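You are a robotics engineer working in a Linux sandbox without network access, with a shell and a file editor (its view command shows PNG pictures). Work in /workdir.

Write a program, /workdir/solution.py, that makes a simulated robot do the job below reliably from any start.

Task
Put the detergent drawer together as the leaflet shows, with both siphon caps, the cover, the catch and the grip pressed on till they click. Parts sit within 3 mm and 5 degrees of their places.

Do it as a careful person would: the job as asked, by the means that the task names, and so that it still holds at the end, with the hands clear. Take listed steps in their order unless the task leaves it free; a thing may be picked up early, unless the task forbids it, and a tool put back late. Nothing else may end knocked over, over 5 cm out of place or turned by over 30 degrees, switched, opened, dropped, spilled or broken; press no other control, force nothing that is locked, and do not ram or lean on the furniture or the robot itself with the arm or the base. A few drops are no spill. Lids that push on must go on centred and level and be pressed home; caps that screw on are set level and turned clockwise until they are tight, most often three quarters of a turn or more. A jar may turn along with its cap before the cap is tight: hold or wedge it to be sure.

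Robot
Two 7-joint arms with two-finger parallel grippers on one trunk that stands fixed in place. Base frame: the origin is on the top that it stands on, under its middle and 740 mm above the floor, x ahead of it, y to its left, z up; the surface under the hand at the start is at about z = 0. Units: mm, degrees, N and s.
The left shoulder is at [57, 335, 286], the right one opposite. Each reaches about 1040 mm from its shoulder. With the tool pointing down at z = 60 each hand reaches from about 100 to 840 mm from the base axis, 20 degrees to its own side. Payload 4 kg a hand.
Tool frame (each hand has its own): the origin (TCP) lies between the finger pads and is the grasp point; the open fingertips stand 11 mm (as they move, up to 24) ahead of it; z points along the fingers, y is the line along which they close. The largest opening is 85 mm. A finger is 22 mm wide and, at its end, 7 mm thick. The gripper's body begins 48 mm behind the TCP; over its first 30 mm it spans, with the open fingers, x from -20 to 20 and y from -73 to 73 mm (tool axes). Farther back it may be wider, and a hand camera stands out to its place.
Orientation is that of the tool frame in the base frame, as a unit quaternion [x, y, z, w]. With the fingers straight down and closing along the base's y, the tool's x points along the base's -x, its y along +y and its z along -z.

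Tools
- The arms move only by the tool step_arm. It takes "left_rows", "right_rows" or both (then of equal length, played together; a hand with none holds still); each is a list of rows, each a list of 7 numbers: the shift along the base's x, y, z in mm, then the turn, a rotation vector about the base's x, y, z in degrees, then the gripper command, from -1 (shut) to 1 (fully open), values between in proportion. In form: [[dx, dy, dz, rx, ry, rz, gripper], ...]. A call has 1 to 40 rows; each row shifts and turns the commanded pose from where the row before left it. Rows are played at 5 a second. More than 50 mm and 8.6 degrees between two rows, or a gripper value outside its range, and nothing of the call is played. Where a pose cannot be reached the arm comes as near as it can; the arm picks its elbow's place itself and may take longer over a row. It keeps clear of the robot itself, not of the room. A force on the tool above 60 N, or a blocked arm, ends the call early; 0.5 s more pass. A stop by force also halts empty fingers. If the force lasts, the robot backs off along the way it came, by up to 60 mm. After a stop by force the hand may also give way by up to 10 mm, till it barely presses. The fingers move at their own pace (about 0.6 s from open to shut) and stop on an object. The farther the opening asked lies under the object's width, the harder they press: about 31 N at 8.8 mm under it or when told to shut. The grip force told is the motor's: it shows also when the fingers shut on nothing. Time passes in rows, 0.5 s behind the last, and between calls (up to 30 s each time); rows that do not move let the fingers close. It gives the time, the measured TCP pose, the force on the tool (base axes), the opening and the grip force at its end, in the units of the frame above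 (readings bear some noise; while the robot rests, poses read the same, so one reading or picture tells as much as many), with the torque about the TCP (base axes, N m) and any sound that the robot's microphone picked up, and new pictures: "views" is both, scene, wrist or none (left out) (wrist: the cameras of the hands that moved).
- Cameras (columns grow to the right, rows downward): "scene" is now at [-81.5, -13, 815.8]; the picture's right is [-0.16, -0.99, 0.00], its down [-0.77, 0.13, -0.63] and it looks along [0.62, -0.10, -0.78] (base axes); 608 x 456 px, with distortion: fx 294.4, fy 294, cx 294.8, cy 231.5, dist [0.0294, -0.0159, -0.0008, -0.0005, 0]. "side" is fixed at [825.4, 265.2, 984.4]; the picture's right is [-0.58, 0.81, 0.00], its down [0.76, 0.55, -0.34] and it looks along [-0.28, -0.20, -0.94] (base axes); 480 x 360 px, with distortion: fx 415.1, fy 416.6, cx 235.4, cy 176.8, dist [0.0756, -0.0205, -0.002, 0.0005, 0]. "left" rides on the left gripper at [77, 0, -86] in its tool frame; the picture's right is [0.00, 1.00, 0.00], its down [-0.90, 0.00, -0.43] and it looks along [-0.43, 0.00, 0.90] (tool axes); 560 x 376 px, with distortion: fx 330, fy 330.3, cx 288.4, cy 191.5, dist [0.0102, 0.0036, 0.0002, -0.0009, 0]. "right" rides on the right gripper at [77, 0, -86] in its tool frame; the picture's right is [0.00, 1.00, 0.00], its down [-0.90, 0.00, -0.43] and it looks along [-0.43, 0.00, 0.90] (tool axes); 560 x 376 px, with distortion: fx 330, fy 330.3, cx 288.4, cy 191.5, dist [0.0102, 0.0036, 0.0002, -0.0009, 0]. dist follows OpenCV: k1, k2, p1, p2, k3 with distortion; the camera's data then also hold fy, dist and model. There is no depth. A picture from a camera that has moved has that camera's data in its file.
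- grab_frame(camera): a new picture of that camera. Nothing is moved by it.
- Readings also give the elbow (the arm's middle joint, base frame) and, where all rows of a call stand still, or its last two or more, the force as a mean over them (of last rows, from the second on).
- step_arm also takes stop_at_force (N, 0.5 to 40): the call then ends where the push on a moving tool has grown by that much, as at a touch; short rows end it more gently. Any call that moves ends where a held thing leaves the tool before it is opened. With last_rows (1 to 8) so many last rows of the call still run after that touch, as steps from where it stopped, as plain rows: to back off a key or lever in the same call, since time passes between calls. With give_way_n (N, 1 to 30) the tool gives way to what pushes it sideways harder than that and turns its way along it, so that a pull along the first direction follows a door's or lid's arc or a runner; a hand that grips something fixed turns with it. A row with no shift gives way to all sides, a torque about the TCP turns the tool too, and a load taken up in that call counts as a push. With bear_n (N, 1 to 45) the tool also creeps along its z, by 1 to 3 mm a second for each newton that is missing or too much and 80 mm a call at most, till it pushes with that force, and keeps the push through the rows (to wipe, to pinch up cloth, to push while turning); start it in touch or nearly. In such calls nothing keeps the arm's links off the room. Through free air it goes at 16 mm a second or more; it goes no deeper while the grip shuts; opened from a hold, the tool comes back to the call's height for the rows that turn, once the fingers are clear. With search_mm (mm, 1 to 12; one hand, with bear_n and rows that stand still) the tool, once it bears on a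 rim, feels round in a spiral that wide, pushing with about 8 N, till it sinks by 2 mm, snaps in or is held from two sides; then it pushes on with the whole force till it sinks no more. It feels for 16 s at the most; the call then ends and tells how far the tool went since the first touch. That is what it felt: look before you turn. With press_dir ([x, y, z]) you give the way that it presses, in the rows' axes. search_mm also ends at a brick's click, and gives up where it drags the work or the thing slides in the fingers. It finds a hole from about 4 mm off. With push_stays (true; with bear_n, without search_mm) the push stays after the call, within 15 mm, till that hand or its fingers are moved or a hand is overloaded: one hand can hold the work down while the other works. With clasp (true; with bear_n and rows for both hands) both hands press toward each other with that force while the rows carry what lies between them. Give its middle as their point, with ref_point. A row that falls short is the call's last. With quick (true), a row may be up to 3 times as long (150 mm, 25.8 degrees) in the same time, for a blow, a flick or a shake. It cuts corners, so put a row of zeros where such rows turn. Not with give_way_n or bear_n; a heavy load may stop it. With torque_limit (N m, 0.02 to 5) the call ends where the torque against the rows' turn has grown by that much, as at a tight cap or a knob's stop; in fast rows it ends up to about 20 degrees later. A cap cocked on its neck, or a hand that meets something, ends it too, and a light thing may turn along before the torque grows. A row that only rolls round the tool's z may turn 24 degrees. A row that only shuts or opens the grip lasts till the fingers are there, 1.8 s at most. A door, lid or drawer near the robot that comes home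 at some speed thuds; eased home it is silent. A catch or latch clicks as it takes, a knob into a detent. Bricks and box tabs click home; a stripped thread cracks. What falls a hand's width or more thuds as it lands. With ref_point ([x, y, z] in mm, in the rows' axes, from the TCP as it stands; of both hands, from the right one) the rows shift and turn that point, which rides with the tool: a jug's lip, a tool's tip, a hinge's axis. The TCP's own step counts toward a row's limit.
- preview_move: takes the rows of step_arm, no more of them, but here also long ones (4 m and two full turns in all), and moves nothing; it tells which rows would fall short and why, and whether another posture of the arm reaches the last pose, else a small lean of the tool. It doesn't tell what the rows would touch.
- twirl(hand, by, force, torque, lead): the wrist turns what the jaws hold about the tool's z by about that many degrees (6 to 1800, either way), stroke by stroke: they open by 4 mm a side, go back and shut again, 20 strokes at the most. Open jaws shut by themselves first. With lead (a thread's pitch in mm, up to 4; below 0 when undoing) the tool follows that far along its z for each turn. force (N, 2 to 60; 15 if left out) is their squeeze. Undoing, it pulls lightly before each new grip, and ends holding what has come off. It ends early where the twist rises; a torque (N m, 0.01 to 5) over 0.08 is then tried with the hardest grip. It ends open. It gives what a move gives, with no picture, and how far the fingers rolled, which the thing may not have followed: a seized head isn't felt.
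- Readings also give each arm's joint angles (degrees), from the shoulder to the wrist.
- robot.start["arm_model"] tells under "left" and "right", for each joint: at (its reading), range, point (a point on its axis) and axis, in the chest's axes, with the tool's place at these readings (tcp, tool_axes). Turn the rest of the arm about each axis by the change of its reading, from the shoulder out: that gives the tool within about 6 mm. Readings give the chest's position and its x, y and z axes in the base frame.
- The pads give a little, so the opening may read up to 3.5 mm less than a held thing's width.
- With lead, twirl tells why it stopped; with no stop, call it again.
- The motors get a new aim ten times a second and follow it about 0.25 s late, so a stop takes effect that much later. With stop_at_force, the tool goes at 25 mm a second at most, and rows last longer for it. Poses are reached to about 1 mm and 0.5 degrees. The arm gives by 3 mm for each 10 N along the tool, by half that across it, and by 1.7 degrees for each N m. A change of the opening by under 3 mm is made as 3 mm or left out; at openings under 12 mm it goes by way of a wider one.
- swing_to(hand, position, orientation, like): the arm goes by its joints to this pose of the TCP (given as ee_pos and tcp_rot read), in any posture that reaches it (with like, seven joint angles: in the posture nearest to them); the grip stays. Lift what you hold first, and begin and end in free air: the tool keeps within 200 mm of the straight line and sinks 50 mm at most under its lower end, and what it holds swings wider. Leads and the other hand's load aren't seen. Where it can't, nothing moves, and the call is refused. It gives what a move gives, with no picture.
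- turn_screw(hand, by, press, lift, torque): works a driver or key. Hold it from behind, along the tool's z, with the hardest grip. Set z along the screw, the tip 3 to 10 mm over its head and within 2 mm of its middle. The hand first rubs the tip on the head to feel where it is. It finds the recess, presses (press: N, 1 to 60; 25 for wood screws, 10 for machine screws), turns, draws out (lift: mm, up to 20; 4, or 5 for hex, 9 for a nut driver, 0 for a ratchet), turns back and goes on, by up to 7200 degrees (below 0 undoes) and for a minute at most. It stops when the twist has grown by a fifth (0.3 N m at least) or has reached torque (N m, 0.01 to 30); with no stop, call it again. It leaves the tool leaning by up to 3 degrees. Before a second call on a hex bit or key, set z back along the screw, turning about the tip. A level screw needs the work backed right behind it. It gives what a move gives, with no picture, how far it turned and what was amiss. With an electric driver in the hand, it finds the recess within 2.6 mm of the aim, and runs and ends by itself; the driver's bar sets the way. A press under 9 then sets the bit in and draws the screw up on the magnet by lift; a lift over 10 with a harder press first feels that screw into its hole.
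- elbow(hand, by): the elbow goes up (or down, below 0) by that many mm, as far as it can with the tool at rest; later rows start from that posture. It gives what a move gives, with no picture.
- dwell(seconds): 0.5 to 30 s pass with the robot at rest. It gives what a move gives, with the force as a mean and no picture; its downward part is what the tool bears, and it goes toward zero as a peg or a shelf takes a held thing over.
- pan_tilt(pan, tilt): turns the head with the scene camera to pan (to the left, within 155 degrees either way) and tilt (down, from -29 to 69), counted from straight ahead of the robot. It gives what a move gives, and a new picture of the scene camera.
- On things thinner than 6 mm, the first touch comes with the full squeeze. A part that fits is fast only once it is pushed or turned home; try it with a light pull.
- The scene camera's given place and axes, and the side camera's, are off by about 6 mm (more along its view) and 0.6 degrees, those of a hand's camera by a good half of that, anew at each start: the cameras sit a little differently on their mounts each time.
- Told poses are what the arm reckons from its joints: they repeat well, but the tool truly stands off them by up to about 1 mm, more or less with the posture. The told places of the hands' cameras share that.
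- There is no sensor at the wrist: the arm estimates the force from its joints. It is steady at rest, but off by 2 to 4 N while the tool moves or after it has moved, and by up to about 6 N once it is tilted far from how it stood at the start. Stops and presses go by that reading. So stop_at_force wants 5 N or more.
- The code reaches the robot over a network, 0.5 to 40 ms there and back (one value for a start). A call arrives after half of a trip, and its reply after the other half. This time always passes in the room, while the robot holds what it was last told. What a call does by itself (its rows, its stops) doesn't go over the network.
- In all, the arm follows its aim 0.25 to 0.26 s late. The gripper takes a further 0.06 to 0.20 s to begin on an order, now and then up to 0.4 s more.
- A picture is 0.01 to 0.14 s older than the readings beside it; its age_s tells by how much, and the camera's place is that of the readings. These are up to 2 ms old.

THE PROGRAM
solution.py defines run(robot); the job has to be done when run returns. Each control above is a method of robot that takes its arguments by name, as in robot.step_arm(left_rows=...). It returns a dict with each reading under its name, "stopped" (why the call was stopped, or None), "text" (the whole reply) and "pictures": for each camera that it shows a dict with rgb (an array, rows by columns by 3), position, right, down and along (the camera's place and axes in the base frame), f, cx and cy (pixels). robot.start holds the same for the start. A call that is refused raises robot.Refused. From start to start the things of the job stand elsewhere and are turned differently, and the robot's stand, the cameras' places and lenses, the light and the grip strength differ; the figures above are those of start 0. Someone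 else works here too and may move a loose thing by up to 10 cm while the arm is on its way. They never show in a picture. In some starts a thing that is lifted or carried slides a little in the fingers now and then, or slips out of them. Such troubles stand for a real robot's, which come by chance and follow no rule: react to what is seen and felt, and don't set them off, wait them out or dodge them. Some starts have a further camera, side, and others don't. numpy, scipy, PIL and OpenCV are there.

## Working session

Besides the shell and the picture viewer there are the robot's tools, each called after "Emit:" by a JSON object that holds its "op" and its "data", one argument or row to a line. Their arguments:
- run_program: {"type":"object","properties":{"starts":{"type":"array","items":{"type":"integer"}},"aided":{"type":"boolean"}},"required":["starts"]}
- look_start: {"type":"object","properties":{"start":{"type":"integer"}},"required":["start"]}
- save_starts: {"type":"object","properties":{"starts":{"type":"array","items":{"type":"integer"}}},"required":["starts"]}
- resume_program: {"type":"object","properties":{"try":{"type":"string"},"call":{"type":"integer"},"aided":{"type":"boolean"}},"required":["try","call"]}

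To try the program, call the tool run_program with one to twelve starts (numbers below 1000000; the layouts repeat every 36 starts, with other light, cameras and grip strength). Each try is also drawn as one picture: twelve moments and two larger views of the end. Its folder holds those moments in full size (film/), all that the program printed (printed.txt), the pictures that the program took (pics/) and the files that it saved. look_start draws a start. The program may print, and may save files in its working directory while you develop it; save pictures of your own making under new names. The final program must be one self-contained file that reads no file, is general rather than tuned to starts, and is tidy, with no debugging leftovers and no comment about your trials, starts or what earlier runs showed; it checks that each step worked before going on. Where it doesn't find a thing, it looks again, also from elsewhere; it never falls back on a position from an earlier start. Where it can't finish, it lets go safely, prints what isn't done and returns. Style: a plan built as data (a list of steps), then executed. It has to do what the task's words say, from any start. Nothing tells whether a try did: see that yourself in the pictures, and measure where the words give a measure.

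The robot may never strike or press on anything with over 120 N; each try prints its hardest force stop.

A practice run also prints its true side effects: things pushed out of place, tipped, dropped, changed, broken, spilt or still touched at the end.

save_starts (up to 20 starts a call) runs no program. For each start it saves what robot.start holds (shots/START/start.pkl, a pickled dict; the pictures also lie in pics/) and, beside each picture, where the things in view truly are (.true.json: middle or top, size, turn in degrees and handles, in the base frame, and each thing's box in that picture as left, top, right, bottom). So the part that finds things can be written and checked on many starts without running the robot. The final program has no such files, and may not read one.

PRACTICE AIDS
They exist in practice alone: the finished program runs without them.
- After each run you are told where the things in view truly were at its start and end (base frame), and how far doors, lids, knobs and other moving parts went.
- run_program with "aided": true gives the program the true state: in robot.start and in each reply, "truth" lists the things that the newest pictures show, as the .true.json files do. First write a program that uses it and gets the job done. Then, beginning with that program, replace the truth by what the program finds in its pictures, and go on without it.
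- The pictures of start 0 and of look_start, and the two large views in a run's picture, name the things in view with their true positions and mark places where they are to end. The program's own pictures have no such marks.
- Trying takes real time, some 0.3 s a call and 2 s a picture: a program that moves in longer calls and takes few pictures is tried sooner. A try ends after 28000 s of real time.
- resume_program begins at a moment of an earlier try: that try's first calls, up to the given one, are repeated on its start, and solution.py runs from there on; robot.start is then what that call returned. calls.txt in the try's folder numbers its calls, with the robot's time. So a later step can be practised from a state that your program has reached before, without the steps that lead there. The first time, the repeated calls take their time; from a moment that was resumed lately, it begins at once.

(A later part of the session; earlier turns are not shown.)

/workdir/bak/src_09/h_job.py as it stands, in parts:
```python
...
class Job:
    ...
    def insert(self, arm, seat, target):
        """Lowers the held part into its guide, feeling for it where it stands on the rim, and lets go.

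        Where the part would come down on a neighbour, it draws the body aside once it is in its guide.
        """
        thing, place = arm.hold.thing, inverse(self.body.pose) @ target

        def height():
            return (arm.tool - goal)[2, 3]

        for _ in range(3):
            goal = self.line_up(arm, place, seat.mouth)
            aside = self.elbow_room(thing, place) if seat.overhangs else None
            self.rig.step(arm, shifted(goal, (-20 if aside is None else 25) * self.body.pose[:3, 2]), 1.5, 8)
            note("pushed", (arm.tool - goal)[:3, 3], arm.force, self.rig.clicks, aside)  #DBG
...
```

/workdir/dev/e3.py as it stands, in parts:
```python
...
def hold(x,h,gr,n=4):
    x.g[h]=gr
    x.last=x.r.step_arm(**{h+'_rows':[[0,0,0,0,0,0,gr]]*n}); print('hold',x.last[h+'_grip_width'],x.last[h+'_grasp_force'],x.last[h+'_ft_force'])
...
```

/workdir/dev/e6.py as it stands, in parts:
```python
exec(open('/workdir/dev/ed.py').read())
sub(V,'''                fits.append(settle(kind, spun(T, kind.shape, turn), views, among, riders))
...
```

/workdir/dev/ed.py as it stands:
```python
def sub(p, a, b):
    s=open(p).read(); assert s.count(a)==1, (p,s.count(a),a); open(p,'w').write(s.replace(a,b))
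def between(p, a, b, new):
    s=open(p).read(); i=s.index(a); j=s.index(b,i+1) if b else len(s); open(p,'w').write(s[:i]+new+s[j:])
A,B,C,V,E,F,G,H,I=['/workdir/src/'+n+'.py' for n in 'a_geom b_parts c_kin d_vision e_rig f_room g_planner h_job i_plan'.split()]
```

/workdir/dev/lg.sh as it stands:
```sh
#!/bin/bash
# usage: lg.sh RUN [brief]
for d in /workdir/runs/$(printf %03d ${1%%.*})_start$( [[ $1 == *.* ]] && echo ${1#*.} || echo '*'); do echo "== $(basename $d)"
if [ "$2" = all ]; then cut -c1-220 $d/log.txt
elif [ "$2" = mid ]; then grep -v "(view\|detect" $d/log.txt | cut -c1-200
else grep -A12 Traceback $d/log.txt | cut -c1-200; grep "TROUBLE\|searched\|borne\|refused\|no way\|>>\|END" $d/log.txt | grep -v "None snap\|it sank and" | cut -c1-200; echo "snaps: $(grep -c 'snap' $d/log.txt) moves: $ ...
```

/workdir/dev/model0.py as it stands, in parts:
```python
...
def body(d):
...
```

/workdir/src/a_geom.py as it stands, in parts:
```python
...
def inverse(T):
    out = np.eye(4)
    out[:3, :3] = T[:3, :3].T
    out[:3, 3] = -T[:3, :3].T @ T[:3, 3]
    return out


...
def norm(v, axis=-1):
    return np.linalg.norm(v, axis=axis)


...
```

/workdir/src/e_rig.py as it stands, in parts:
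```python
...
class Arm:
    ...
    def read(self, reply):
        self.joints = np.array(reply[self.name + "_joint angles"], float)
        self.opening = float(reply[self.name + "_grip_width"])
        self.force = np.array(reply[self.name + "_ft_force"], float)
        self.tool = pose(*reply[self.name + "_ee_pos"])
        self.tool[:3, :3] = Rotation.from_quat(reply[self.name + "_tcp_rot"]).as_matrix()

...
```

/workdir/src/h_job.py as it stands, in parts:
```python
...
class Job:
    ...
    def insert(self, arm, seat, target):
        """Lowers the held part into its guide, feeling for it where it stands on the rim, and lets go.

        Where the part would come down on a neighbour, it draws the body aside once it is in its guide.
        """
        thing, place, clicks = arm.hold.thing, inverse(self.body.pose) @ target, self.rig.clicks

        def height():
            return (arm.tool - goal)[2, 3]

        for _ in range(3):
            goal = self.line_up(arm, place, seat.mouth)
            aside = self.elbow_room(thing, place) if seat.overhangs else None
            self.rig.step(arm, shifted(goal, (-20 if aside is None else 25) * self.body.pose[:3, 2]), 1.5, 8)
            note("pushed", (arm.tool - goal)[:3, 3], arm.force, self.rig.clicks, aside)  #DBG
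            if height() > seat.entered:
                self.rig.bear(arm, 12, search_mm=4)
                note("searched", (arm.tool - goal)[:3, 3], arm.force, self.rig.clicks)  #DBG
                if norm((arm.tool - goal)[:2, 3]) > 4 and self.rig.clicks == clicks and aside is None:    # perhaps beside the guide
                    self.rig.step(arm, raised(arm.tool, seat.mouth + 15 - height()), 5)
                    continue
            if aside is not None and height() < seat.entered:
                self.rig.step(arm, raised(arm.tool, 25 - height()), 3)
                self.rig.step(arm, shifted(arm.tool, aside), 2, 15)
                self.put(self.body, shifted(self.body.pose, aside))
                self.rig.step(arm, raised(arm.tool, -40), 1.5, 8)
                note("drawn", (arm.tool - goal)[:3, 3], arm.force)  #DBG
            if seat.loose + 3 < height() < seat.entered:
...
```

```bash
cd /workdir && cat > /tmp/e.py <<'E'
exec(open('/workdir/dev/ed.py').read())
sub(H,"        thing, place, clicks = arm.hold.thing, inverse(self.body.pose) @ target, self.rig.clicks\n","        thing, place = arm.hold.thing, inverse(self.body.pose) @ target\n")
sub(H,"""                if norm((arm.tool - goal)[:2, 3]) > 4 and self.rig.clicks == clicks and aside is None:    # perhaps beside the guide
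""",
"""                beside = aside is None and norm((arm.tool - goal)[:2, 3]) > 4
                if beside and (height() > 5 or not seat.click):
""")
E
python /tmp/e.py && cat src/d_vision.py; cat build.py
```

```text
# ---------------------------------------------------------------- seeing

def camera_pose(picture):
    T = pose(*picture["position"])
    T[:3, :3] = Rotation.from_matrix(np.stack([picture["right"], picture["down"], picture["along"]], 1)).as_matrix()
    return T


class View:
    """A picture, its camera's pose, and the shapes (with their poses) that ride along in it: the fingers, then their load."""

    def __init__(self, picture, camera, own=()):
        self.lens, self.pose, self.own = picture, camera, own
        self.eye = self.pose[:3, 3]
        rgb = np.asarray(picture["rgb"], np.float32)
        self.size = np.array(rgb.shape[1::-1])
        self.image = cv2.GaussianBlur(255 * (rgb / 255) ** 0.7, (0, 0), 0.7)
        self.earlier, self.likenesses = [], {}
        self.grain = max(np.percentile(norm(self.image[1:] - self.image[:-1]), 40), 0.8)
        rgb = cv2.GaussianBlur(rgb, (0, 0), 0.8)
        self.light, self.clipped = np.log(rgb + 8), rgb > 245
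        self.tint = self.light[..., ::2] - self.light[..., 1:2]
        self.table = np.zeros(2, np.float32)
        self.open = np.ones(rgb.shape[:2], np.float32)
        self.open = self.past(own)

    def past(self, among):
        """The part of the picture that these shapes, at their poses, leave open."""
        mask = np.ones_like(self.open)
        for shape, T in among:
            for solid in shape.solids:
                corners = self.pixels(apply(T, solid.corners)).clip(-2000, 2000)
                cv2.fillConvexPoly(mask, cv2.convexHull(corners.astype(np.int32)), 0)
        return self.open * cv2.erode(mask, np.ones((5, 5)))

    def pixels(self, points):
        x, y, z = np.moveaxis((points - self.eye) @ self.pose[:3, :3], -1, 0)
        z = np.maximum(z, 0.25 * np.hypot(x, y) + 1e-6)
        x, y = x / z, y / z
        k1, k2, p1, p2 = self.lens["dist"][:4]
        r = np.minimum(x * x + y * y, 2.5)
        bulge = 1 + k1 * r + k2 * r * r
        return np.stack([self.lens["f"] * (x * bulge + 2 * p1 * x * y + p2 * (r + 2 * x * x)) + self.lens["cx"],
                         self.lens["fy"] * (y * bulge + 2 * p2 * x * y + p1 * (r + 2 * y * y)) + self.lens["cy"]], -1)

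    def sample(self, layer, points):
        """A layer of the picture at a grid of points; zero outside the picture."""
        return cv2.remap(layer, np.atleast_3d(self.pixels(points)).astype(np.float32), None, cv2.INTER_LINEAR)

    def shows(self, points):
        return self.sample(self.open, np.reshape(points, (1, -1, 3)))[0] > 0.9

    def tint_near(self, colour):
        """The pixels' tints less the table's, an overexposed channel being taken as bright as that colour would make it."""
        wanted = np.float32(np.insert(self.table + colour, 1, 0))
        excess = self.light - wanted
        light = self.light + self.clipped * np.minimum(excess.max(-1, keepdims=True) - excess, 0.35)
        return np.where(self.clipped.all(-1, keepdims=True), np.float32(WHITE), light[..., ::2] - light[..., 1:2] - self.table)

    def likeness(self, colours):
        """How much each pixel is of one of these colours, from 0 to 1."""
        for red, blue in set(colours) - set(self.likenesses):
            tint = self.tint_near((red, blue))
            along, across = (tint @ np.float32(axis) / (red * red + blue * blue) for axis in ((red, blue), (-blue, red)))
            self.likenesses[red, blue] = np.minimum(np.minimum(along - 0.35, 1.8 - along) / 0.25, (0.45 - abs(across)) / 0.15).clip(0, 1)
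        return np.max([self.likenesses[colour] for colour in colours], 0)

    def edge_field(self):
        """For each pixel the nearby edge, as a vector of twice its normal's angle; only edges that the earlier images share."""
        fields = []
        for image in (self.image, *self.earlier):
            gx, gy = (cv2.Sobel(image, -1, *order) / 8 for order in ((1, 0), (0, 1)))
            size = np.hypot(norm(gx), norm(gy))
            weight = (size > 0.8 * cv2.dilate(size, np.ones((3, 3)))) * self.open / (size ** 2 + 40)
            fields.append(cv2.GaussianBlur(np.dstack([(gx * gx - gy * gy).sum(-1) * weight, (2 * gx * gy).sum(-1) * weight]), (0, 0), 1.2))
        return np.where((norm(fields[0]) < norm(fields[-1]))[..., None], fields[0], fields[-1])

    def bare(self):
        """How much each pixel is of the table's colour, from 0 to 1."""
        return np.clip(2.5 - norm(self.tint_near((0, 0))) / 0.035, 0, 1).astype(np.float32)


def commonest_tint(view, points, expected=None):
    tints = view.sample(view.tint, points[None])[0][view.shows(points)]
    if expected is not None:
        tints = np.vstack([tints[norm(tints - expected) < 0.17], expected])
    counts, *bins = np.histogram2d(*tints.T, [np.arange(-0.6, 0.8, 0.01)] * 2)
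    counts = ndimage.gaussian_filter(counts, 1.5)
    peak = [b[i] for b, i in zip(bins, np.unravel_index(counts.argmax(), counts.shape))]
    return np.median(tints[norm(tints - peak) < 0.05], 0)


@dataclass
class Fit:
    """A pose, the share of the expected edges that show, their length in pixels, and that of the plain ones among them.

    Of the edges that hold the pose along the frame's x, and of those along its y, the lesser share is weakest.
    """
    pose: np.ndarray
    support: float
    length: float
    evidence: float = 0.0
    weakest: float = 0.0

    @property
    def score(self):
        return (self.support - 0.45) * self.length


def hidden(among, eye, points, margin=0.0):
    """Which points the shapes in among, at their poses, hide from eye."""
    mask = np.zeros(len(points), bool)
    for shape, T in among:
        mask |= shape.hides(apply(inverse(T), eye), apply(inverse(T), points), margin)
    return mask


def edges_near(shape, T, view, reach, among, index=None):
    """For the edge points that view should show: the nearest edge in the picture, its offset and weight."""
    if index is None:
        index = shape.seen_from(apply(inverse(T), view.eye))
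        index = index[~hidden([*among, *view.own], view.eye, apply(T, shape.points[index]), 0.8)]
    at = view.pixels(apply(T, shape.points[index]))
    inside = ((at > 5) & (at < view.size - 6)).all(1)
    index, at = index[inside], at[inside]
    if not len(index):
        return None
    step = view.pixels(apply(T, shape.points[index] + shape.steps[index])) - at
    along = unit(step)
    across = along[:, ::-1] * (-1, 1)
    offsets = np.arange(-reach - 1, reach + 1.01, 0.5)
    lines = at[:, None] + offsets[:, None] * across[:, None]
    profiles = np.mean([[cv2.remap(image, (lines + a * along[:, None]).astype(np.float32), None, cv2.INTER_CUBIC,
                                   borderMode=cv2.BORDER_REPLICATE) for image in (view.image, *view.earlier)] for a in (-1.5, 0, 1.5)], 0)
    slope = 1 / np.mean(1 / (norm(profiles[:, :, 2:] - profiles[:, :, :-2]) + 0.01), 0)
    before, here, after, offsets = slope[:, :-2], slope[:, 1:-1], slope[:, 2:], offsets[2:-2]
    peaks = np.where((here >= before) & (here > after), here * np.exp(-(offsets / reach) ** 2), 0)
    best = np.arange(len(index)), peaks.argmax(1)
    offset = offsets[best[1]] + 0.25 * (before[best] - after[best]) / np.minimum(before[best] - 2 * here[best] + after[best], -1e-6)
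    strength = np.where(peaks[best] > 0, here[best], 0)
    washed_out = profiles[0, :, 2 * reach:2 * reach + 5].mean(-1).min(1) > 243
    return dict(view=view, points=shape.points[index], found=at + offset.clip(-reach, reach)[:, None] * across, across=across,
                length=norm(step) * np.where(washed_out, 0.2, 1), clear=np.clip(strength / view.grain / 2 - 1, 0, 1),
                strong=np.clip(strength / 25, 0, 1))


def fit(shape, start, views, give, frame=None, reaches=(6, 3, 2, 2), among=(), index=None):
    """Moves shape from start onto the edges in the views; give is how far it may go along and about frame's axes."""
    frame = pose(*apply(start, shape.middle)) if frame is None else frame
    local, move, give = inverse(frame) @ start, np.zeros(6), np.asarray(give, float)

    def misfit(move, edges):
        T = frame @ pose(*move) @ local
        return np.concatenate([((e["view"].pixels(apply(T, e["points"])) - e["found"]) * e["across"]).sum(1) for e in edges])

    for reach in reaches:
        edges = [e for view in views if (e := edges_near(shape, frame @ pose(*move) @ local, view, reach, among, index))]
        if not edges:
            return Fit(start, 0.0, 0.0)
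        length, clear, strong = (np.concatenate([e[key] for e in edges]) for key in ("length", "clear", "strong"))
        trust = length * clear * strong / max(length.sum(), 100) * 400 / reach
        for _ in range(4):
            error = misfit(move, edges)
            J = np.stack([misfit(move + 0.01 * step, edges) - error for step in np.eye(6)], 1) * 100
            weight = trust / (1 + (error / (0.25 * reach)) ** 2)
            move = move - np.linalg.solve(J.T @ (J * weight[:, None]) + np.diag(give ** -2), J.T @ (error * weight) + move / give ** 2)
    agree = clear * np.clip(2 - abs(misfit(move, edges)) / 0.6, 0, 1)
    holding = length[:, None] * unit(J[:, :2]) ** 2
    return Fit(frame @ pose(*move) @ local, agree @ length / length.sum(), length.sum(), (agree * np.sqrt(strong)) @ length,
               min(agree @ holding / (holding.sum(0) + 10)))


def in_batches(function, items, size=100):
    return np.concatenate([function(items[k:k + size]) for k in range(0, len(items), size)])


def fit_widely(shape, start, view, give, frame, ranges, among=()):
    """The fit near start, unless one of the moves that ranges span (along and about frame's axes) leads to a clearly better one."""
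    index = shape.seen_from(apply(inverse(start), view.eye))
    at = view.pixels(apply(start, shape.points[index]))
    index = index[((at > -30) & (at < view.size + 30)).all(1)]
    if not len(index):
        return Fit(start, 0.0, 0.0)
    index = index[::len(index) // 250 + 1]
    points = apply(start, shape.points[index])
    step = view.pixels(apply(start, shape.points[index] + shape.steps[index])) - view.pixels(points)
    normals = np.c_[step[:, 1] ** 2 - step[:, 0] ** 2, -2 * step[:, 0] * step[:, 1]] / (norm(step)[:, None] + 1e-6)
    moves = np.array(list(itertools.product(*ranges)), float)
    field = view.edge_field() * view.past(among)[..., None]

    def score(moves):
        turned = apply(inverse(frame), points) @ Rotation.from_rotvec(moves[:, 3:], degrees=True).as_matrix().transpose(0, 2, 1)
        return (view.sample(field, apply(frame, turned + moves[:, None, :3])) * normals).sum((1, 2))

    scores = in_batches(score, moves)
    peaks = np.flatnonzero(scores == ndimage.maximum_filter(scores.reshape([len(r) for r in ranges]), 5).ravel())
    starts = [frame @ pose(*moves[k]) @ inverse(frame) @ start for k in peaks[np.argsort(-scores[peaks])[:4]]]
    fits = [fit(shape, T, [view], give, frame, (3, 2, 2), among) for T in (start, *starts)]
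    away = [norm(apply(f.pose, shape.corners) - apply(start, shape.corners)).max() for f in fits]
    return max(zip(fits, away), key=lambda pair: pair[0].evidence / max(pair[0].length, fits[0].length, 1) - 0.06 * np.sqrt(pair[1]))[0]


def fit_body(shape, guess, view, among):
    """The fit of the drawer's body on the table near guess.

    One edge of a thin wall is easily taken for the other, so the fit hops on by a wall's thickness while that helps;
    and as the long walls fit anywhere along their length, a doubtful fit is sought farther that way.
    """
    start, give, fits = pose(*guess[:2, 3], rz=heading(guess[:, 0])), (3, 3, 1.5, 0.4, 0.4, 2), []
    for along in (np.arange(-12, 12.1, 1), np.arange(-48, 48.1, 1.5)):
        moves = along, np.arange(-12, 12.1, 1), (0, 2), [0], [0], np.arange(-4.5, 4.6, 0.75)
        fits.append(fit_widely(shape, start, view, give, start @ pose(z=25), moves, among))
        for _ in range(3):
            hops = [fit(shape, fits[-1].pose @ pose(*hop), [view], give, reaches=(5, 3, 2, 2), among=among)
                    for hop in 3 * np.r_[np.eye(3), -np.eye(3)]]
            before, fits[-1] = fits[-1], max([fits[-1], *hops], key=lambda f: f.support + f.weakest)
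            if fits[-1].weakest > 0.85 or fits[-1].weakest < before.weakest + 0.03:
                break
        if fits[0].weakest > 0.78 or not fits[0].length:
            break
    return fits[-1] if fits[-1].weakest > fits[0].weakest + 0.1 else fits[0]


def calibrate(picture, opening):
    """The pose of a hand's camera in the tool's frame, from where it sees its own fingers."""
    view, fingers = View(picture, NOMINAL_CAMERA), finger_shape(opening)
    marks = np.flatnonzero(fingers.marked)
    slope = np.hypot(*[norm(cv2.Sobel(view.image, -1, *order)) for order in ((1, 0), (0, 1))])
    slope = cv2.GaussianBlur(slope.clip(0, 150), (0, 0), 1)
    shifts = np.array(list(itertools.product(np.arange(-8, 8.1, 0.5), np.arange(-8, 8.1, 0.5), np.arange(-15, 15.1, 1.5))))
    shifts = shifts @ view.pose[:3, :3].T
    seen = in_batches(lambda some: view.sample(slope, fingers.points[marks] + some[:, None]).mean(1), shifts)
    found = fit(fingers, pose(*shifts[seen.argmax()]), [view], (5, 5, 5, 0.3, 0.3, 0.3), view.pose, (3, 2, 2), index=marks)
    return inverse(found.pose) @ view.pose


def outline_template(shape, T, level, eyes, cell):
    """What the outlines seen from all eyes enclose of the plane at height level (above 0), and a rim round it (below 0)."""
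    corners = apply(T, shape.corners)
    corners[:, :2] -= apply(T, shape.middle)[:2]
    outlines = [corners[:, :2] + (level - corners[:, 2:]) * (eye[:2] - corners[:, :2]) / (eye[2] - corners[:, 2:]) for eye in eyes]
    half = int((min(abs(o).max() for o in outlines) + 10) / cell) + 1
    inside = np.ones((2 * half + 1,) * 2, np.float32)
    for outline in outlines:
        inside *= cv2.fillConvexPoly(inside * 0, cv2.convexHull(((outline / cell + half) * 16).astype(np.int32)), 1, cv2.LINE_8, 4)
    rim = cv2.dilate(inside, np.ones((3, 3)), iterations=int(7 / cell)) - inside
    return inside / inside.sum() - rim / rim.sum()


def outline_matches(kind, rest, views, centre, extent, yaws, count=1, among=(), bounds=()):
    """The poses of that rest, within extent of centre, whose outline best fits the kind's colour in all views."""
    near = extent < 40
    level = kind.level or min(apply(rest, kind.shape.middle)[2], apply(rest, kind.shape.corners)[:, 2].mean())
    cell = (1.0 if near else 2.0) * (1 if kind.shape.radius < 60 else 2)
    steps = np.arange(-int((extent + kind.shape.radius + 15) / cell), int((extent + kind.shape.radius + 15) / cell) + 1) * cell
    grid = np.stack(np.broadcast_arrays(steps + centre[0], steps[:, None] + centre[1], level), -1)
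    seen = np.array([view.sample(view.past(among), grid) > 0.9 for view in views])
    like = np.array([view.sample(view.likeness(kind.colours), grid) for view in views])
    inland = np.min([offset - grid @ side for side, offset in bounds] + [np.full(grid.shape[:2], np.inf)], 0)
    hull = np.where(seen.any(0) & (inland > 30), np.where(seen, like, 1).min(0), 0.3).astype(np.float32)
    eyes = [view.eye - (*centre[:2], 0) for view in views if near and view.shows((*centre[:2], level))[0]] or [np.array([0, 0, 1e5])]
    turned = [pose(rz=yaw) @ rest for yaw in yaws]
    scores = np.array([cv2.filter2D(hull, -1, outline_template(kind.shape, T, level, eyes, cell), borderType=cv2.BORDER_REPLICATE)
                       for T in turned])
    best = np.where((norm(grid[..., :2] - centre[:2]) <= extent) & (inland > 65), scores.max(0), -1)
    matches = []
    for _ in range(count):
        at = np.unravel_index(best.argmax(), best.shape)
        if best[at] > 0.25:
            T = turned[scores[:, at[0], at[1]].argmax()]
            matches.append(shifted(T, (*(grid[at] - apply(T, kind.shape.middle))[:2], 0)))
        best[norm(grid - grid[at]) < 0.6 * kind.shape.radius] = -1
    return matches


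def colour_share(kind, T, views):
    """How much of the thing's middle has its colour, where the views show it."""
    inner = apply(T, (kind.shape.points + kind.shape.middle) / 2)
    like = np.concatenate([view.sample(view.likeness(kind.colours), inner[None])[0][view.shows(inner)] for view in views])
    return like.mean() if len(like) else 0.0


def spun(T, shape, degrees):
    """T turned about the upright through the shape's middle."""
    middle = pose(*apply(T, shape.middle))
    return middle @ pose(rz=degrees) @ inverse(middle) @ T


def rated(shape, found, views, among):
    """A fit to several views, judged by each on its own, as the cameras' poses are a little off."""
    if len(views) < 2:
        return found
    each = [fit(shape, found.pose, [view], (2, 2, 1, 0.3, 0.3, 0.5), reaches=(3, 2), among=among) for view in views]
    length = sum(f.length for f in each)
    return Fit(found.pose, sum(f.support * f.length for f in each) / max(length, 1), length)


def settle(kind, guess, views, among=()):
    """The fit of a thing that rests near guess."""
    shape = kind.shape
    views = [view for view in views if view.shows(apply(guess, shape.points)).mean() > 0.25]
    if not views:
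        return Fit(guess, 0.0, 0.0)
    spin = 0 if kind.turns > 2 and abs(guess[2, 2]) > 0.9 else 12
    if kind is LEAFLET:
        starts = [fit_against_table(shape, guess, views)]
    else:
        starts = outline_matches(kind, guess, views, apply(guess, shape.middle), 16, range(-spin, spin + 1, 3)) + [guess]
    give = 8, 8, 1 if shape.radius > 50 else 0.2, 0.3, 0.3, spin + 0.1
    found = max((fit(shape, T, views, give, among=among) for T in starts), key=lambda f: f.score)
    found = rated(shape, found, views, among)
    return found if colour_share(kind, found.pose, views) > max(0.2, 1.15 - found.support) else Fit(guess, 0.0, 0.0)


def search(kind, rests, views, centre, extent, among, bounds):
    """All fits of a kind of thing that rests within extent of centre."""
    fits = []
    for rest in rests:
        upright = abs(rest[2, 2]) > 0.9
        yaws = [0] if upright and kind.turns > 2 else range(0, 180, 10)
        for T in outline_matches(kind, rest, views, centre, extent, yaws, 4, among, bounds):
            guesses = [spun(T, kind.shape, turn) for turn in ((0,) if upright and kind.turns > 1 else (0, 180))]
            if kind is LEAFLET:    # it leans back from the work
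                guesses = [max(guesses, key=lambda guess: guess[:3, 1] @ (guess[:3, 3] - centre))]
            fits.append(max((settle(kind, guess, views, among) for guess in guesses), key=lambda f: f.support))
    return fits


def coloured_cells(kind, views, cells, among):
    """For each of a grid of points, how surely all views that see it show the kind's colour there."""
    likes, shown = [], []
    for view in views:
        like = view.likeness(kind.colours)
        if kind.colours == [GREY]:
            step = np.subtract(GREY, WHITE)
            like = like * ((cv2.GaussianBlur(view.tint_near(GREY), (0, 0), 1) - WHITE) @ step / (step @ step) * 2.5 - 0.75).clip(0, 1)
        likes.append(view.sample(cv2.morphologyEx(np.float32(like), cv2.MORPH_CLOSE, np.ones((5, 5))), cells))
        shown.append(view.sample(view.open, cells) > 0.9)
    likes, shown = np.array(likes), np.array(shown)
    likely = (likes * shown > 0.3).sum(0) > 1
    for view, seen in zip(views, shown) if likely.any() else ():
        seen[likely] &= ~in_batches(functools.partial(hidden, among, view.eye, margin=0.5), cells[likely], 10000)
    return np.where(shown, likes, 1).min(0) * likely * (shown.sum(0) > 1)


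def search_tumbled(kind, views, centre, among, guesses):
    """Fits of a thing that may lie anyhow near centre, in or against others: a swarm of poses climbs into its colour."""
    shape, cell, size, random = kind.shape, 2.5, (128, 128, 54), np.random.default_rng(0)
    corner = np.r_[centre[:2] - 160, -5]
    cells = corner + cell * np.moveaxis(np.indices(size), 0, -1)
    matter = coloured_cells(kind, views, cells.reshape(-1, size[2], 3), among).reshape(size) * (cells[..., 2] >= 0)
    if matter.sum() < 5:
        return []
    rim = random.permutation(len(shape.points))[:80]
    outward = unit(shape.faces[rim].sum(1))
    points = np.vstack([shape.points[rim] - 1.5 * outward, shape.filling[0][:80], shape.points[rim] + 4 * outward]) - shape.middle
    weights = np.repeat((1, 1, -1.5), 80)

    def score(poses):
        at = (points @ Rotation.from_quat(poses[:, 3:]).as_matrix().transpose(0, 2, 1) + poses[:, None, :3] - corner) / cell
        return ndimage.map_coordinates(matter, np.moveaxis(at, -1, 0), order=1) @ weights

    swarm = np.c_[random.choice(cells.reshape(-1, 3), 6000, p=matter.ravel() / matter.sum()), unit(random.normal(size=(6000, 4)))]
    scores = in_batches(score, swarm, 500)
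    for stride in np.geomspace(1, 0.15, 48):
        moved = swarm + stride * random.normal(size=swarm.shape) * np.repeat((4, 0.1), (3, 4)) * (random.random(swarm.shape) < 0.5)
        better = in_batches(score, moved, 500)
        swarm[better > scores], scores = moved[better > scores], np.maximum(better, scores)
        best = np.argsort(-scores)[:int(0.9 * len(scores))]
        swarm, scores = swarm[best], scores[best]
    starts = [pose(*p[:3], *Rotation.from_quat(p[3:]).as_rotvec(degrees=True)) @ pose(*-shape.middle) for p in swarm[:20]]
    fits = [fit(shape, T, views, (4, 4, 4, 8, 8, 8), reaches=(6, 4, 3, 2), among=among) for T in (*starts, *guesses)]
    fits = [f for f in fits if score(np.r_[apply(f.pose, shape.middle), Rotation.from_matrix(f.pose[:3, :3]).as_quat()][None])[0] > 0.5 * scores[0]]
    return [rated(shape, f, views, among) for f in sorted(fits, key=lambda f: -f.score)[:3]]


def fit_against_table(shape, start, views):
    """Fits only the outline that a large thing has against the table, whatever is printed on it."""
    outlines = [copy.copy(view) for view in views]
    for view in outlines:
        view.image = np.dstack([cv2.GaussianBlur(cv2.medianBlur(view.bare(), 5), (0, 0), 1) * 100] * 3)
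    return fit(shape, start, outlines, (40, 40, 1, 0.3, 0.3, 10), reaches=(40, 20, 10, 5)).pose


def has_socket(kind, T, view, among):
    """Whether the underside of a part at T shows a socket, darker than its rim; None if that cannot be told."""
    circle, socket = np.array([about_z(a)[:, 0] for a in range(0, 360, 15)]), np.r_[kind.socket, 0]
    points = apply(T, [circle * size for size in (0.25 * socket, 0.5 * socket, 0.75 * socket, (socket + kind.shape.high) / 2)])
    if angle(view.eye - T[:3, 3], -T[:3, 2]) > 62 or view.shows(points).mean() < 0.9 or hidden(among, view.eye, points[1]).any():
        return None
    light = view.sample(view.image, points).sum(-1)
    darkness = 1 - np.percentile(light[:3], 10) / np.median(light[3])
    note("hole", darkness)  #DBG
    return None if 0.15 < darkness < 0.27 else darkness > 0.2
import glob,sys,re
s=''.join(open(f).read() for f in sorted(glob.glob('/workdir/src/*.py')))
if 'final' in sys.argv: s=''.join(l for l in s.splitlines(True) if not l.rstrip().endswith('#DBG'))
else:
    s+=open('/workdir/dev/dbg.py').read()
    for f in sys.argv[1:]: s+=open(f).read()
open('/workdir/solution.py','w').write(s); compile(s,'solution','exec'); print(len(s.splitlines()),'lines')
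```

```bash
cd /workdir && python build.py final && (python -m pyflakes solution.py 2>&1 | head; grep -n "note(\|overlay(\|record(\|trace(\|tell(" solution.py; awk 'length>140' solution.py | wc -l); python build.py && cp -r src bak/src_10
```

```text
1950 lines
python3.13: No module named pyflakes
2
2027 lines
```

Emit:
{"op": "run_program", "data": {
  "starts": [55,60,37,38,39,40],
  "aided": true
}}

```text
start 55: the program ran to its end; ended at 592 s after 347 calls; force stops 0; side effects: none; picture: runs/026_start55/film.png
truly, at the start (base frame, mm): detergent drawer body middle [568.0, 120.0, 26.0], turned -79.0 degrees; liquid flap middle [784.0, 55.0, 38.0], turned 165.0 degrees; powder comb middle [833.0, 42.0, 38.0], turned 165.0 degrees; drawer front panel middle [387.0, 90.0, 40.0], turned 17.0 degrees; siphon cap middle [743.0, -142.0, 9.0], turned -111.0 degrees; siphon cap middle [388.0, -109.0, 9.0], turned 113.0 degrees; softener cover middle [477.0, -121.0, 13.0], turned 96.0 degrees; release catch middle [585.0, -62.0, 10.0], turned 87.0 degrees; drawer grip middle [279.0, -92.0, 8.0], turned -129.0 degrees; detergent drawer leaflet middle [628.0, -337.0, 133.0], turned -177.0 degrees
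truly, at the end (base frame, mm): detergent drawer body middle [569.0, 116.0, 26.0], turned -78.0 degrees; liquid flap middle [547.0, 70.0, 37.0], turned -78.0 degrees; powder comb middle [523.0, 182.0, 37.0], turned -78.0 degrees; drawer front panel middle [595.0, -8.0, 41.0], turned -78.0 degrees; siphon cap middle [592.0, 158.0, 24.0], turned -165.0 degrees; siphon cap middle [581.0, 213.0, 24.0], turned 177.0 degrees; softener cover middle [587.0, 186.0, 58.0], turned 102.0 degrees; release catch middle [611.0, 68.0, 50.0], turned 99.0 degrees; drawer grip middle [596.0, -13.0, 79.0], turned -78.0 degrees

start 60: the program ran to its end; ended at 530 s after 296 calls; force stops 0; side effects: none; picture: runs/026_start60/film.png
truly, at the start (base frame, mm): detergent drawer body middle [503.0, 147.0, 26.0], turned -51.0 degrees; liquid flap middle [701.0, 95.0, 38.0], turned 170.0 degrees; powder comb middle [751.0, 86.0, 38.0], turned 170.0 degrees; drawer front panel middle [266.0, 201.0, 40.0], turned -147.0 degrees; siphon cap middle [715.0, -63.0, 9.0], turned -143.0 degrees; siphon cap middle [775.0, -73.0, 9.0], turned -150.0 degrees; softener cover middle [533.0, -77.0, 13.0], turned -92.0 degrees; release catch middle [325.0, 75.0, 10.0], turned -125.0 degrees; drawer grip middle [305.0, -116.0, 8.0], turned -80.0 degrees; detergent drawer leaflet middle [522.0, -269.0, 133.0], turned 175.0 degrees
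truly, at the end (base frame, mm): detergent drawer body middle [501.0, 144.0, 26.0], turned -53.0 degrees; liquid flap middle [500.0, 92.0, 37.0], turned 127.0 degrees; powder comb middle [431.0, 185.0, 37.0], turned 127.0 degrees; drawer front panel middle [577.0, 42.0, 41.0], turned -53.0 degrees; siphon cap middle [471.0, 237.0, 24.0], turned 27.0 degrees; siphon cap middle [504.0, 192.0, 24.0], turned -155.0 degrees; softener cover middle [488.0, 215.0, 58.0], turned -53.0 degrees; release catch middle [559.0, 118.0, 50.0], turned 180.0 degrees; drawer grip middle [580.0, 38.0, 79.0], turned 127.0 degrees

start 37: the program ran to its end; ended at 562 s after 325 calls; force stops 0; side effects: none; picture: runs/026_start37/film.png
truly, at the start (base frame, mm): detergent drawer body middle [272.0, 536.0, 26.0], turned 35.0 degrees; liquid flap middle [433.0, 485.0, 38.0], turned -148.0 degrees; powder comb middle [475.0, 512.0, 38.0], turned -148.0 degrees; drawer front panel middle [161.0, 182.0, 40.0], turned -61.0 degrees; siphon cap middle [545.0, 431.0, 9.0], turned -56.0 degrees; siphon cap middle [430.0, 321.0, 9.0], turned -21.0 degrees; softener cover middle [269.0, 331.0, 13.0], turned -126.0 degrees; release catch middle [611.0, 461.0, 10.0], turned 150.0 degrees; drawer grip middle [265.0, 155.0, 8.0], turned 138.0 degrees; detergent drawer leaflet middle [538.0, 147.0, 133.0], turned -145.0 degrees; slotted drying stand middle [454.0, 498.0, 9.0], turned -148.0 degrees; medium bamboo cane middle [576.0, 647.0, 17.0], turned -135.0 degrees; thick bamboo cane middle [607.0, 678.0, 19.0], turned -135.0 degrees; thin bamboo cane middle [638.0, 709.0, 16.0], turned -135.0 degrees
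truly, at the end (base frame, mm): detergent drawer body middle [275.0, 538.0, 26.0], turned 35.0 degrees; liquid flap middle [326.0, 537.0, 37.0], turned -145.0 degrees; powder comb middle [233.0, 470.0, 37.0], turned -145.0 degrees; drawer front panel middle [379.0, 612.0, 41.0], turned 35.0 degrees; siphon cap middle [181.0, 510.0, 24.0], turned 52.0 degrees; siphon cap middle [227.0, 543.0, 24.0], turned -84.0 degrees; softener cover middle [204.0, 527.0, 58.0], turned -145.0 degrees; release catch middle [302.0, 596.0, 50.0], turned -145.0 degrees; drawer grip middle [383.0, 615.0, 79.0], turned -145.0 degrees

start 38: the program ran to its end; ended at 521 s after 304 calls; force stops 0; side effects: none; picture: runs/026_start38/film.png
truly, at the start (base frame, mm): detergent drawer body middle [393.0, 114.0, 26.0], turned 0.0 degrees; liquid flap middle [699.0, 53.0, 38.0], turned -166.0 degrees; powder comb middle [748.0, 65.0, 38.0], turned -166.0 degrees; drawer front panel middle [143.0, -51.0, 40.0], turned 7.0 degrees; siphon cap middle [648.0, -106.0, 9.0], turned -25.0 degrees; siphon cap middle [357.0, -156.0, 9.0], turned 104.0 degrees; softener cover middle [504.0, -119.0, 13.0], turned 124.0 degrees; release catch middle [166.0, 87.0, 10.0], turned 70.0 degrees; drawer grip middle [260.0, -38.0, 8.0], turned 137.0 degrees; detergent drawer leaflet middle [429.0, -341.0, 133.0], turned 171.0 degrees; slotted drying stand middle [723.0, 59.0, 9.0], turned -166.0 degrees
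truly, at the end (base frame, mm): detergent drawer body middle [391.0, 111.0, 26.0], turned 0.0 degrees; liquid flap middle [432.0, 80.0, 37.0], turned -180.0 degrees; powder comb middle [317.0, 79.0, 37.0], turned -180.0 degrees; drawer front panel middle [519.0, 112.0, 41.0], turned 0.0 degrees; siphon cap middle [299.0, 142.0, 24.0], turned -51.0 degrees; siphon cap middle [355.0, 142.0, 24.0], turned -100.0 degrees; softener cover middle [327.0, 142.0, 58.0], turned -180.0 degrees; release catch middle [447.0, 143.0, 50.0], turned 175.0 degrees; drawer grip middle [523.0, 112.0, 79.0], turned -180.0 degrees

start 39: the program ran to its end; ended at 581 s after 331 calls; force stops 0; side effects: none; picture: runs/026_start39/film.png
truly, at the start (base frame, mm): detergent drawer body middle [392.0, 357.0, 26.0], turned -134.0 degrees; liquid flap middle [574.0, 426.0, 38.0], turned -127.0 degrees; powder comb middle [604.0, 466.0, 38.0], turned -127.0 degrees; drawer front panel middle [176.0, 412.0, 40.0], turned 69.0 degrees; siphon cap middle [599.0, 286.0, 9.0], turned -151.0 degrees; siphon cap middle [679.0, 500.0, 9.0], turned -169.0 degrees; softener cover middle [489.0, 240.0, 13.0], turned -163.0 degrees; release catch middle [273.0, 165.0, 10.0], turned 17.0 degrees; drawer grip middle [379.0, 122.0, 8.0], turned -134.0 degrees; slotted drying stand middle [589.0, 446.0, 9.0], turned -127.0 degrees; medium bamboo cane middle [682.0, 612.0, 17.0], turned -135.0 degrees; detergent drawer leaflet middle [685.0, 141.0, 133.0], turned -124.0 degrees; thick bamboo cane middle [713.0, 643.0, 19.0], turned -135.0 degrees; thin bamboo cane middle [745.0, 674.0, 16.0], turned -135.0 degrees; cane rest middle [760.0, 689.0, 7.0], turned -135.0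 degrees
truly, at the end (base frame, mm): detergent drawer body middle [389.0, 359.0, 26.0], turned -133.0 degrees; liquid flap middle [338.0, 350.0, 37.0], turned -133.0 degrees; powder comb middle [417.0, 434.0, 37.0], turned -133.0 degrees; drawer front panel middle [302.0, 265.0, 41.0], turned -133.0 degrees; siphon cap middle [475.0, 404.0, 24.0], turned 152.0 degrees; siphon cap middle [436.0, 364.0, 24.0], turned 130.0 degrees; softener cover middle [455.0, 384.0, 58.0], turned -133.0 degrees; release catch middle [374.0, 296.0, 50.0], turned 14.0 degrees; drawer grip middle [299.0, 262.0, 79.0], turned -133.0 degrees

start 40: the program ran to its end; ended at 528 s after 304 calls; force stops 0; side effects: none; picture: runs/026_start40/film.png
truly, at the start (base frame, mm): detergent drawer body middle [515.0, 134.0, 26.0], turned -98.0 degrees; liquid flap middle [656.0, 73.0, 38.0], turned -164.0 degrees; powder comb middle [704.0, 87.0, 38.0], turned -164.0 degrees; drawer front panel middle [329.0, 110.0, 40.0], turned -13.0 degrees; siphon cap middle [682.0, -92.0, 9.0], turned 161.0 degrees; siphon cap middle [385.0, -70.0, 9.0], turned 94.0 degrees; softener cover middle [553.0, -93.0, 13.0], turned 144.0 degrees; release catch middle [233.0, -69.0, 10.0], turned 118.0 degrees; drawer grip middle [199.0, -167.0, 8.0], turned -124.0 degrees; detergent drawer leaflet middle [556.0, -326.0, 133.0], turned -170.0 degrees; slotted drying stand middle [680.0, 80.0, 9.0], turned -164.0 degrees
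truly, at the end (base frame, mm): detergent drawer body middle [516.0, 132.0, 26.0], turned -98.0 degrees; liquid flap middle [479.0, 96.0, 37.0], turned -98.0 degrees; powder comb middle [495.0, 210.0, 37.0], turned -98.0 degrees; drawer front panel middle [498.0, 6.0, 41.0], turned -98.0 degrees; siphon cap middle [552.0, 164.0, 24.0], turned 82.0 degrees; siphon cap middle [560.0, 219.0, 24.0], turned 156.0 degrees; softener cover middle [556.0, 191.0, 58.0], turned -98.0 degrees; release catch middle [539.0, 73.0, 50.0], turned 111.0 degrees; drawer grip middle [498.0, 1.0, 79.0], turned -98.0 degrees
```

```bash
cd /workdir; dev/lg.sh 26 | cut -c1-140; ls runs/026_start55 | grep -v "^[vo][0-9]"; ls dev
```

```text
== 026_start37
[196 350s]   >> step_arm stopped in row 7 (left hand): the force on the tool changed by as much as was asked; the commanded pose now lies on
[253 432s] searched [ 0.25 -1.26 -0.56] [-0.9 -0.7  1.4] 3
[321 549s]   >> step_arm stopped in row 14 (left hand): the force on the tool changed by as much as was asked; the commanded pose now lies o
[325 562s] END cpu 87.41 pics 57
snaps: 5 moves: 10
== 026_start38
[301 515s]   >> step_arm stopped in row 15 (left hand): the force on the tool changed by as much as was asked; the commanded pose now lies o
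[304 521s] END cpu 76.66 pics 53
snaps: 5 moves: 9
== 026_start39
[2 25s] no way [-33.   -0.3  12.3  52.2  -0.4 102.1  90.2] [102.59 -11.1   20.   109.69  -6.36 104.16 156.05]
[2 25s] no way [-33.   -0.3  12.3  52.2  -0.4 102.1  90.2] [ 88.05 -11.23  20.   110.74 -14.7   94.57  92.2 ]
[2 25s] no way [-33.   -0.3  12.3  52.2  -0.4 102.1  90.2] [167.13 -38.61  20.   117.05  18.89  90.98 -45.47]
[210 389s] TROUBLE the release catch was not gripped
[331 581s] END cpu 75.81 pics 57
snaps: 5 moves: 10
== 026_start40
[243 433s] searched [ 0.29 -0.12  0.38] [-1.7  0.2  6.9] 3
[301 521s]   >> step_arm stopped in row 14 (left hand): the force on the tool changed by as much as was asked; the commanded pose now lies o
[304 528s] END cpu 69.85 pics 53
snaps: 5 moves: 9
== 026_start55
[217 385s] TROUBLE the softener cover is not where it was
[347 592s] END cpu 81.93 pics 59
snaps: 5 moves: 11
== 026_start60
[108 204s] searched [ 1.96 -1.52  6.14] [ 1.5  1.4 10.5] 0
[146 269s] refused [ 38.9  44.   23.3  97.2  75.3 -16.8 -44.2] [ 53.11  40.12  11.68 100.08  82.42   7.79  11.76]
[231 413s] searched [ 0.72  0.8  -0.35] [-0.5 -1.1  2.2] 3
[292 522s]   >> step_arm stopped in row 15 (right hand): the force on the tool changed by as much as was asked; the commanded pose now lies 
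[295 530s] END cpu 77.88 pics 50
snaps: 5 moves: 8
calls.txt
film
film.png
log.txt
pics
printed.txt
room.pkl
solution.py
ba1.py
ba2.py
ba3.py
ba4.py
ba5.py
bodybench.py
col.py
crop.py
dbg.py
drop.py
drop2.py
drop3.py
e1.py
e2.py
e3.py
e4.py
e5.py
e6.py
ed.py
explib.py
lg.sh
lib.py
model0.py
mont.py
moved.py
om.py
ortho.py
slides.py
t1.py
t10.py
t11.py
t12.py
t13.py
t14.py
t15.py
t16.py
t17.py
t18.py
t19.py
t2.py
t20.py
t21.py
t22.py
t23.py
t24.py
t25.py
t26.py
t27.py
t28.py
t29.py
t3.py
t30.py
t31.py
t32.py
t33.py
t34.py
t35.py
t36.py
t37.py
t38.py
t39.py
t4.py
t5.py
t6.py
t7.py
t8.py
t9.py
tr.py
trunk.py
x1.pkl
x2.pkl
x3.pkl
```

```bash
cd /workdir && dev/lg.sh 26.39 mid | sed -n '/^\[20[0-9] /,/^\[22[0-9] /p' | cut -c1-170 | head -14; dev/lg.sh 26.37 mid | grep -B4 -A4 "^\[196 " | cut -c1-170 | head -14; cat runs/026_start37/printed.txt | head -3
```

```text
[204 381s] sight release catch 0.85 275 [0.54 0.88 0.  ] [ 0.   -0.03  0.  ]
[204 381s] hole 0.01
[208 386s] gripped 0.0 23.7 [ 0.1  -0.03  0.08] [ 1.4  0.5 -0.4]
[210 389s] TROUBLE the release catch was not gripped
[212 390s] MOVE release catch left 15 15 23.7 37.7 False True [371.86 296.48  39.48]
[216 400s] sight release catch 0.77 238 [ 0.83 -0.44 -0.12] [0.03 0.26 0.  ]
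[216 400s] hole 0.02
[220 405s] gripped 24.0 23.7 [ 0.3  -0.7  -0.39] [ 1.8 -0.7 -0.8]
[185 330s] measure 0.86 0.85 3763 [ 0.13  0.05 -0.14] [-0.02 -0.07  0.01] -0.9
[185 330s] off 0.4
[187 338s] pushed [ 0.31 -0.1   1.9 ] [-1.  -1.1 -0.6] 1 None
[193 343s] measure 0.86 0.86 2867 [-0.08  0.02  0.16] [ 0.12 -0.04  0.09] -0.74
[196 350s]   >> step_arm stopped in row 7 (left hand): the force on the tool changed by as much as was asked; the commanded pose now lies on the row's line, as far along 
[196 350s] touched [0.55 0.6  0.96] [0.2 0.1 0.5] 2
[197 352s] MOVE softener cover left 15 15 10 24 False True [202.53 526.98  44.85]
[201 357s] sight softener cover 0.79 881 [ 0.13 -0.27  0.17] [ 0.15 -0.14 -0.07]
[205 362s] gripped 9.9 10 [0.08 0.11 0.23] [ 1.2  0.9 -1.5]
[209 366s]    TRUE 38 softener cover tool [ 0.76  0.15 -0.33] world [0.61 0.57 0.12] tilt 0 0 down [0.26 0.   0.97]
```

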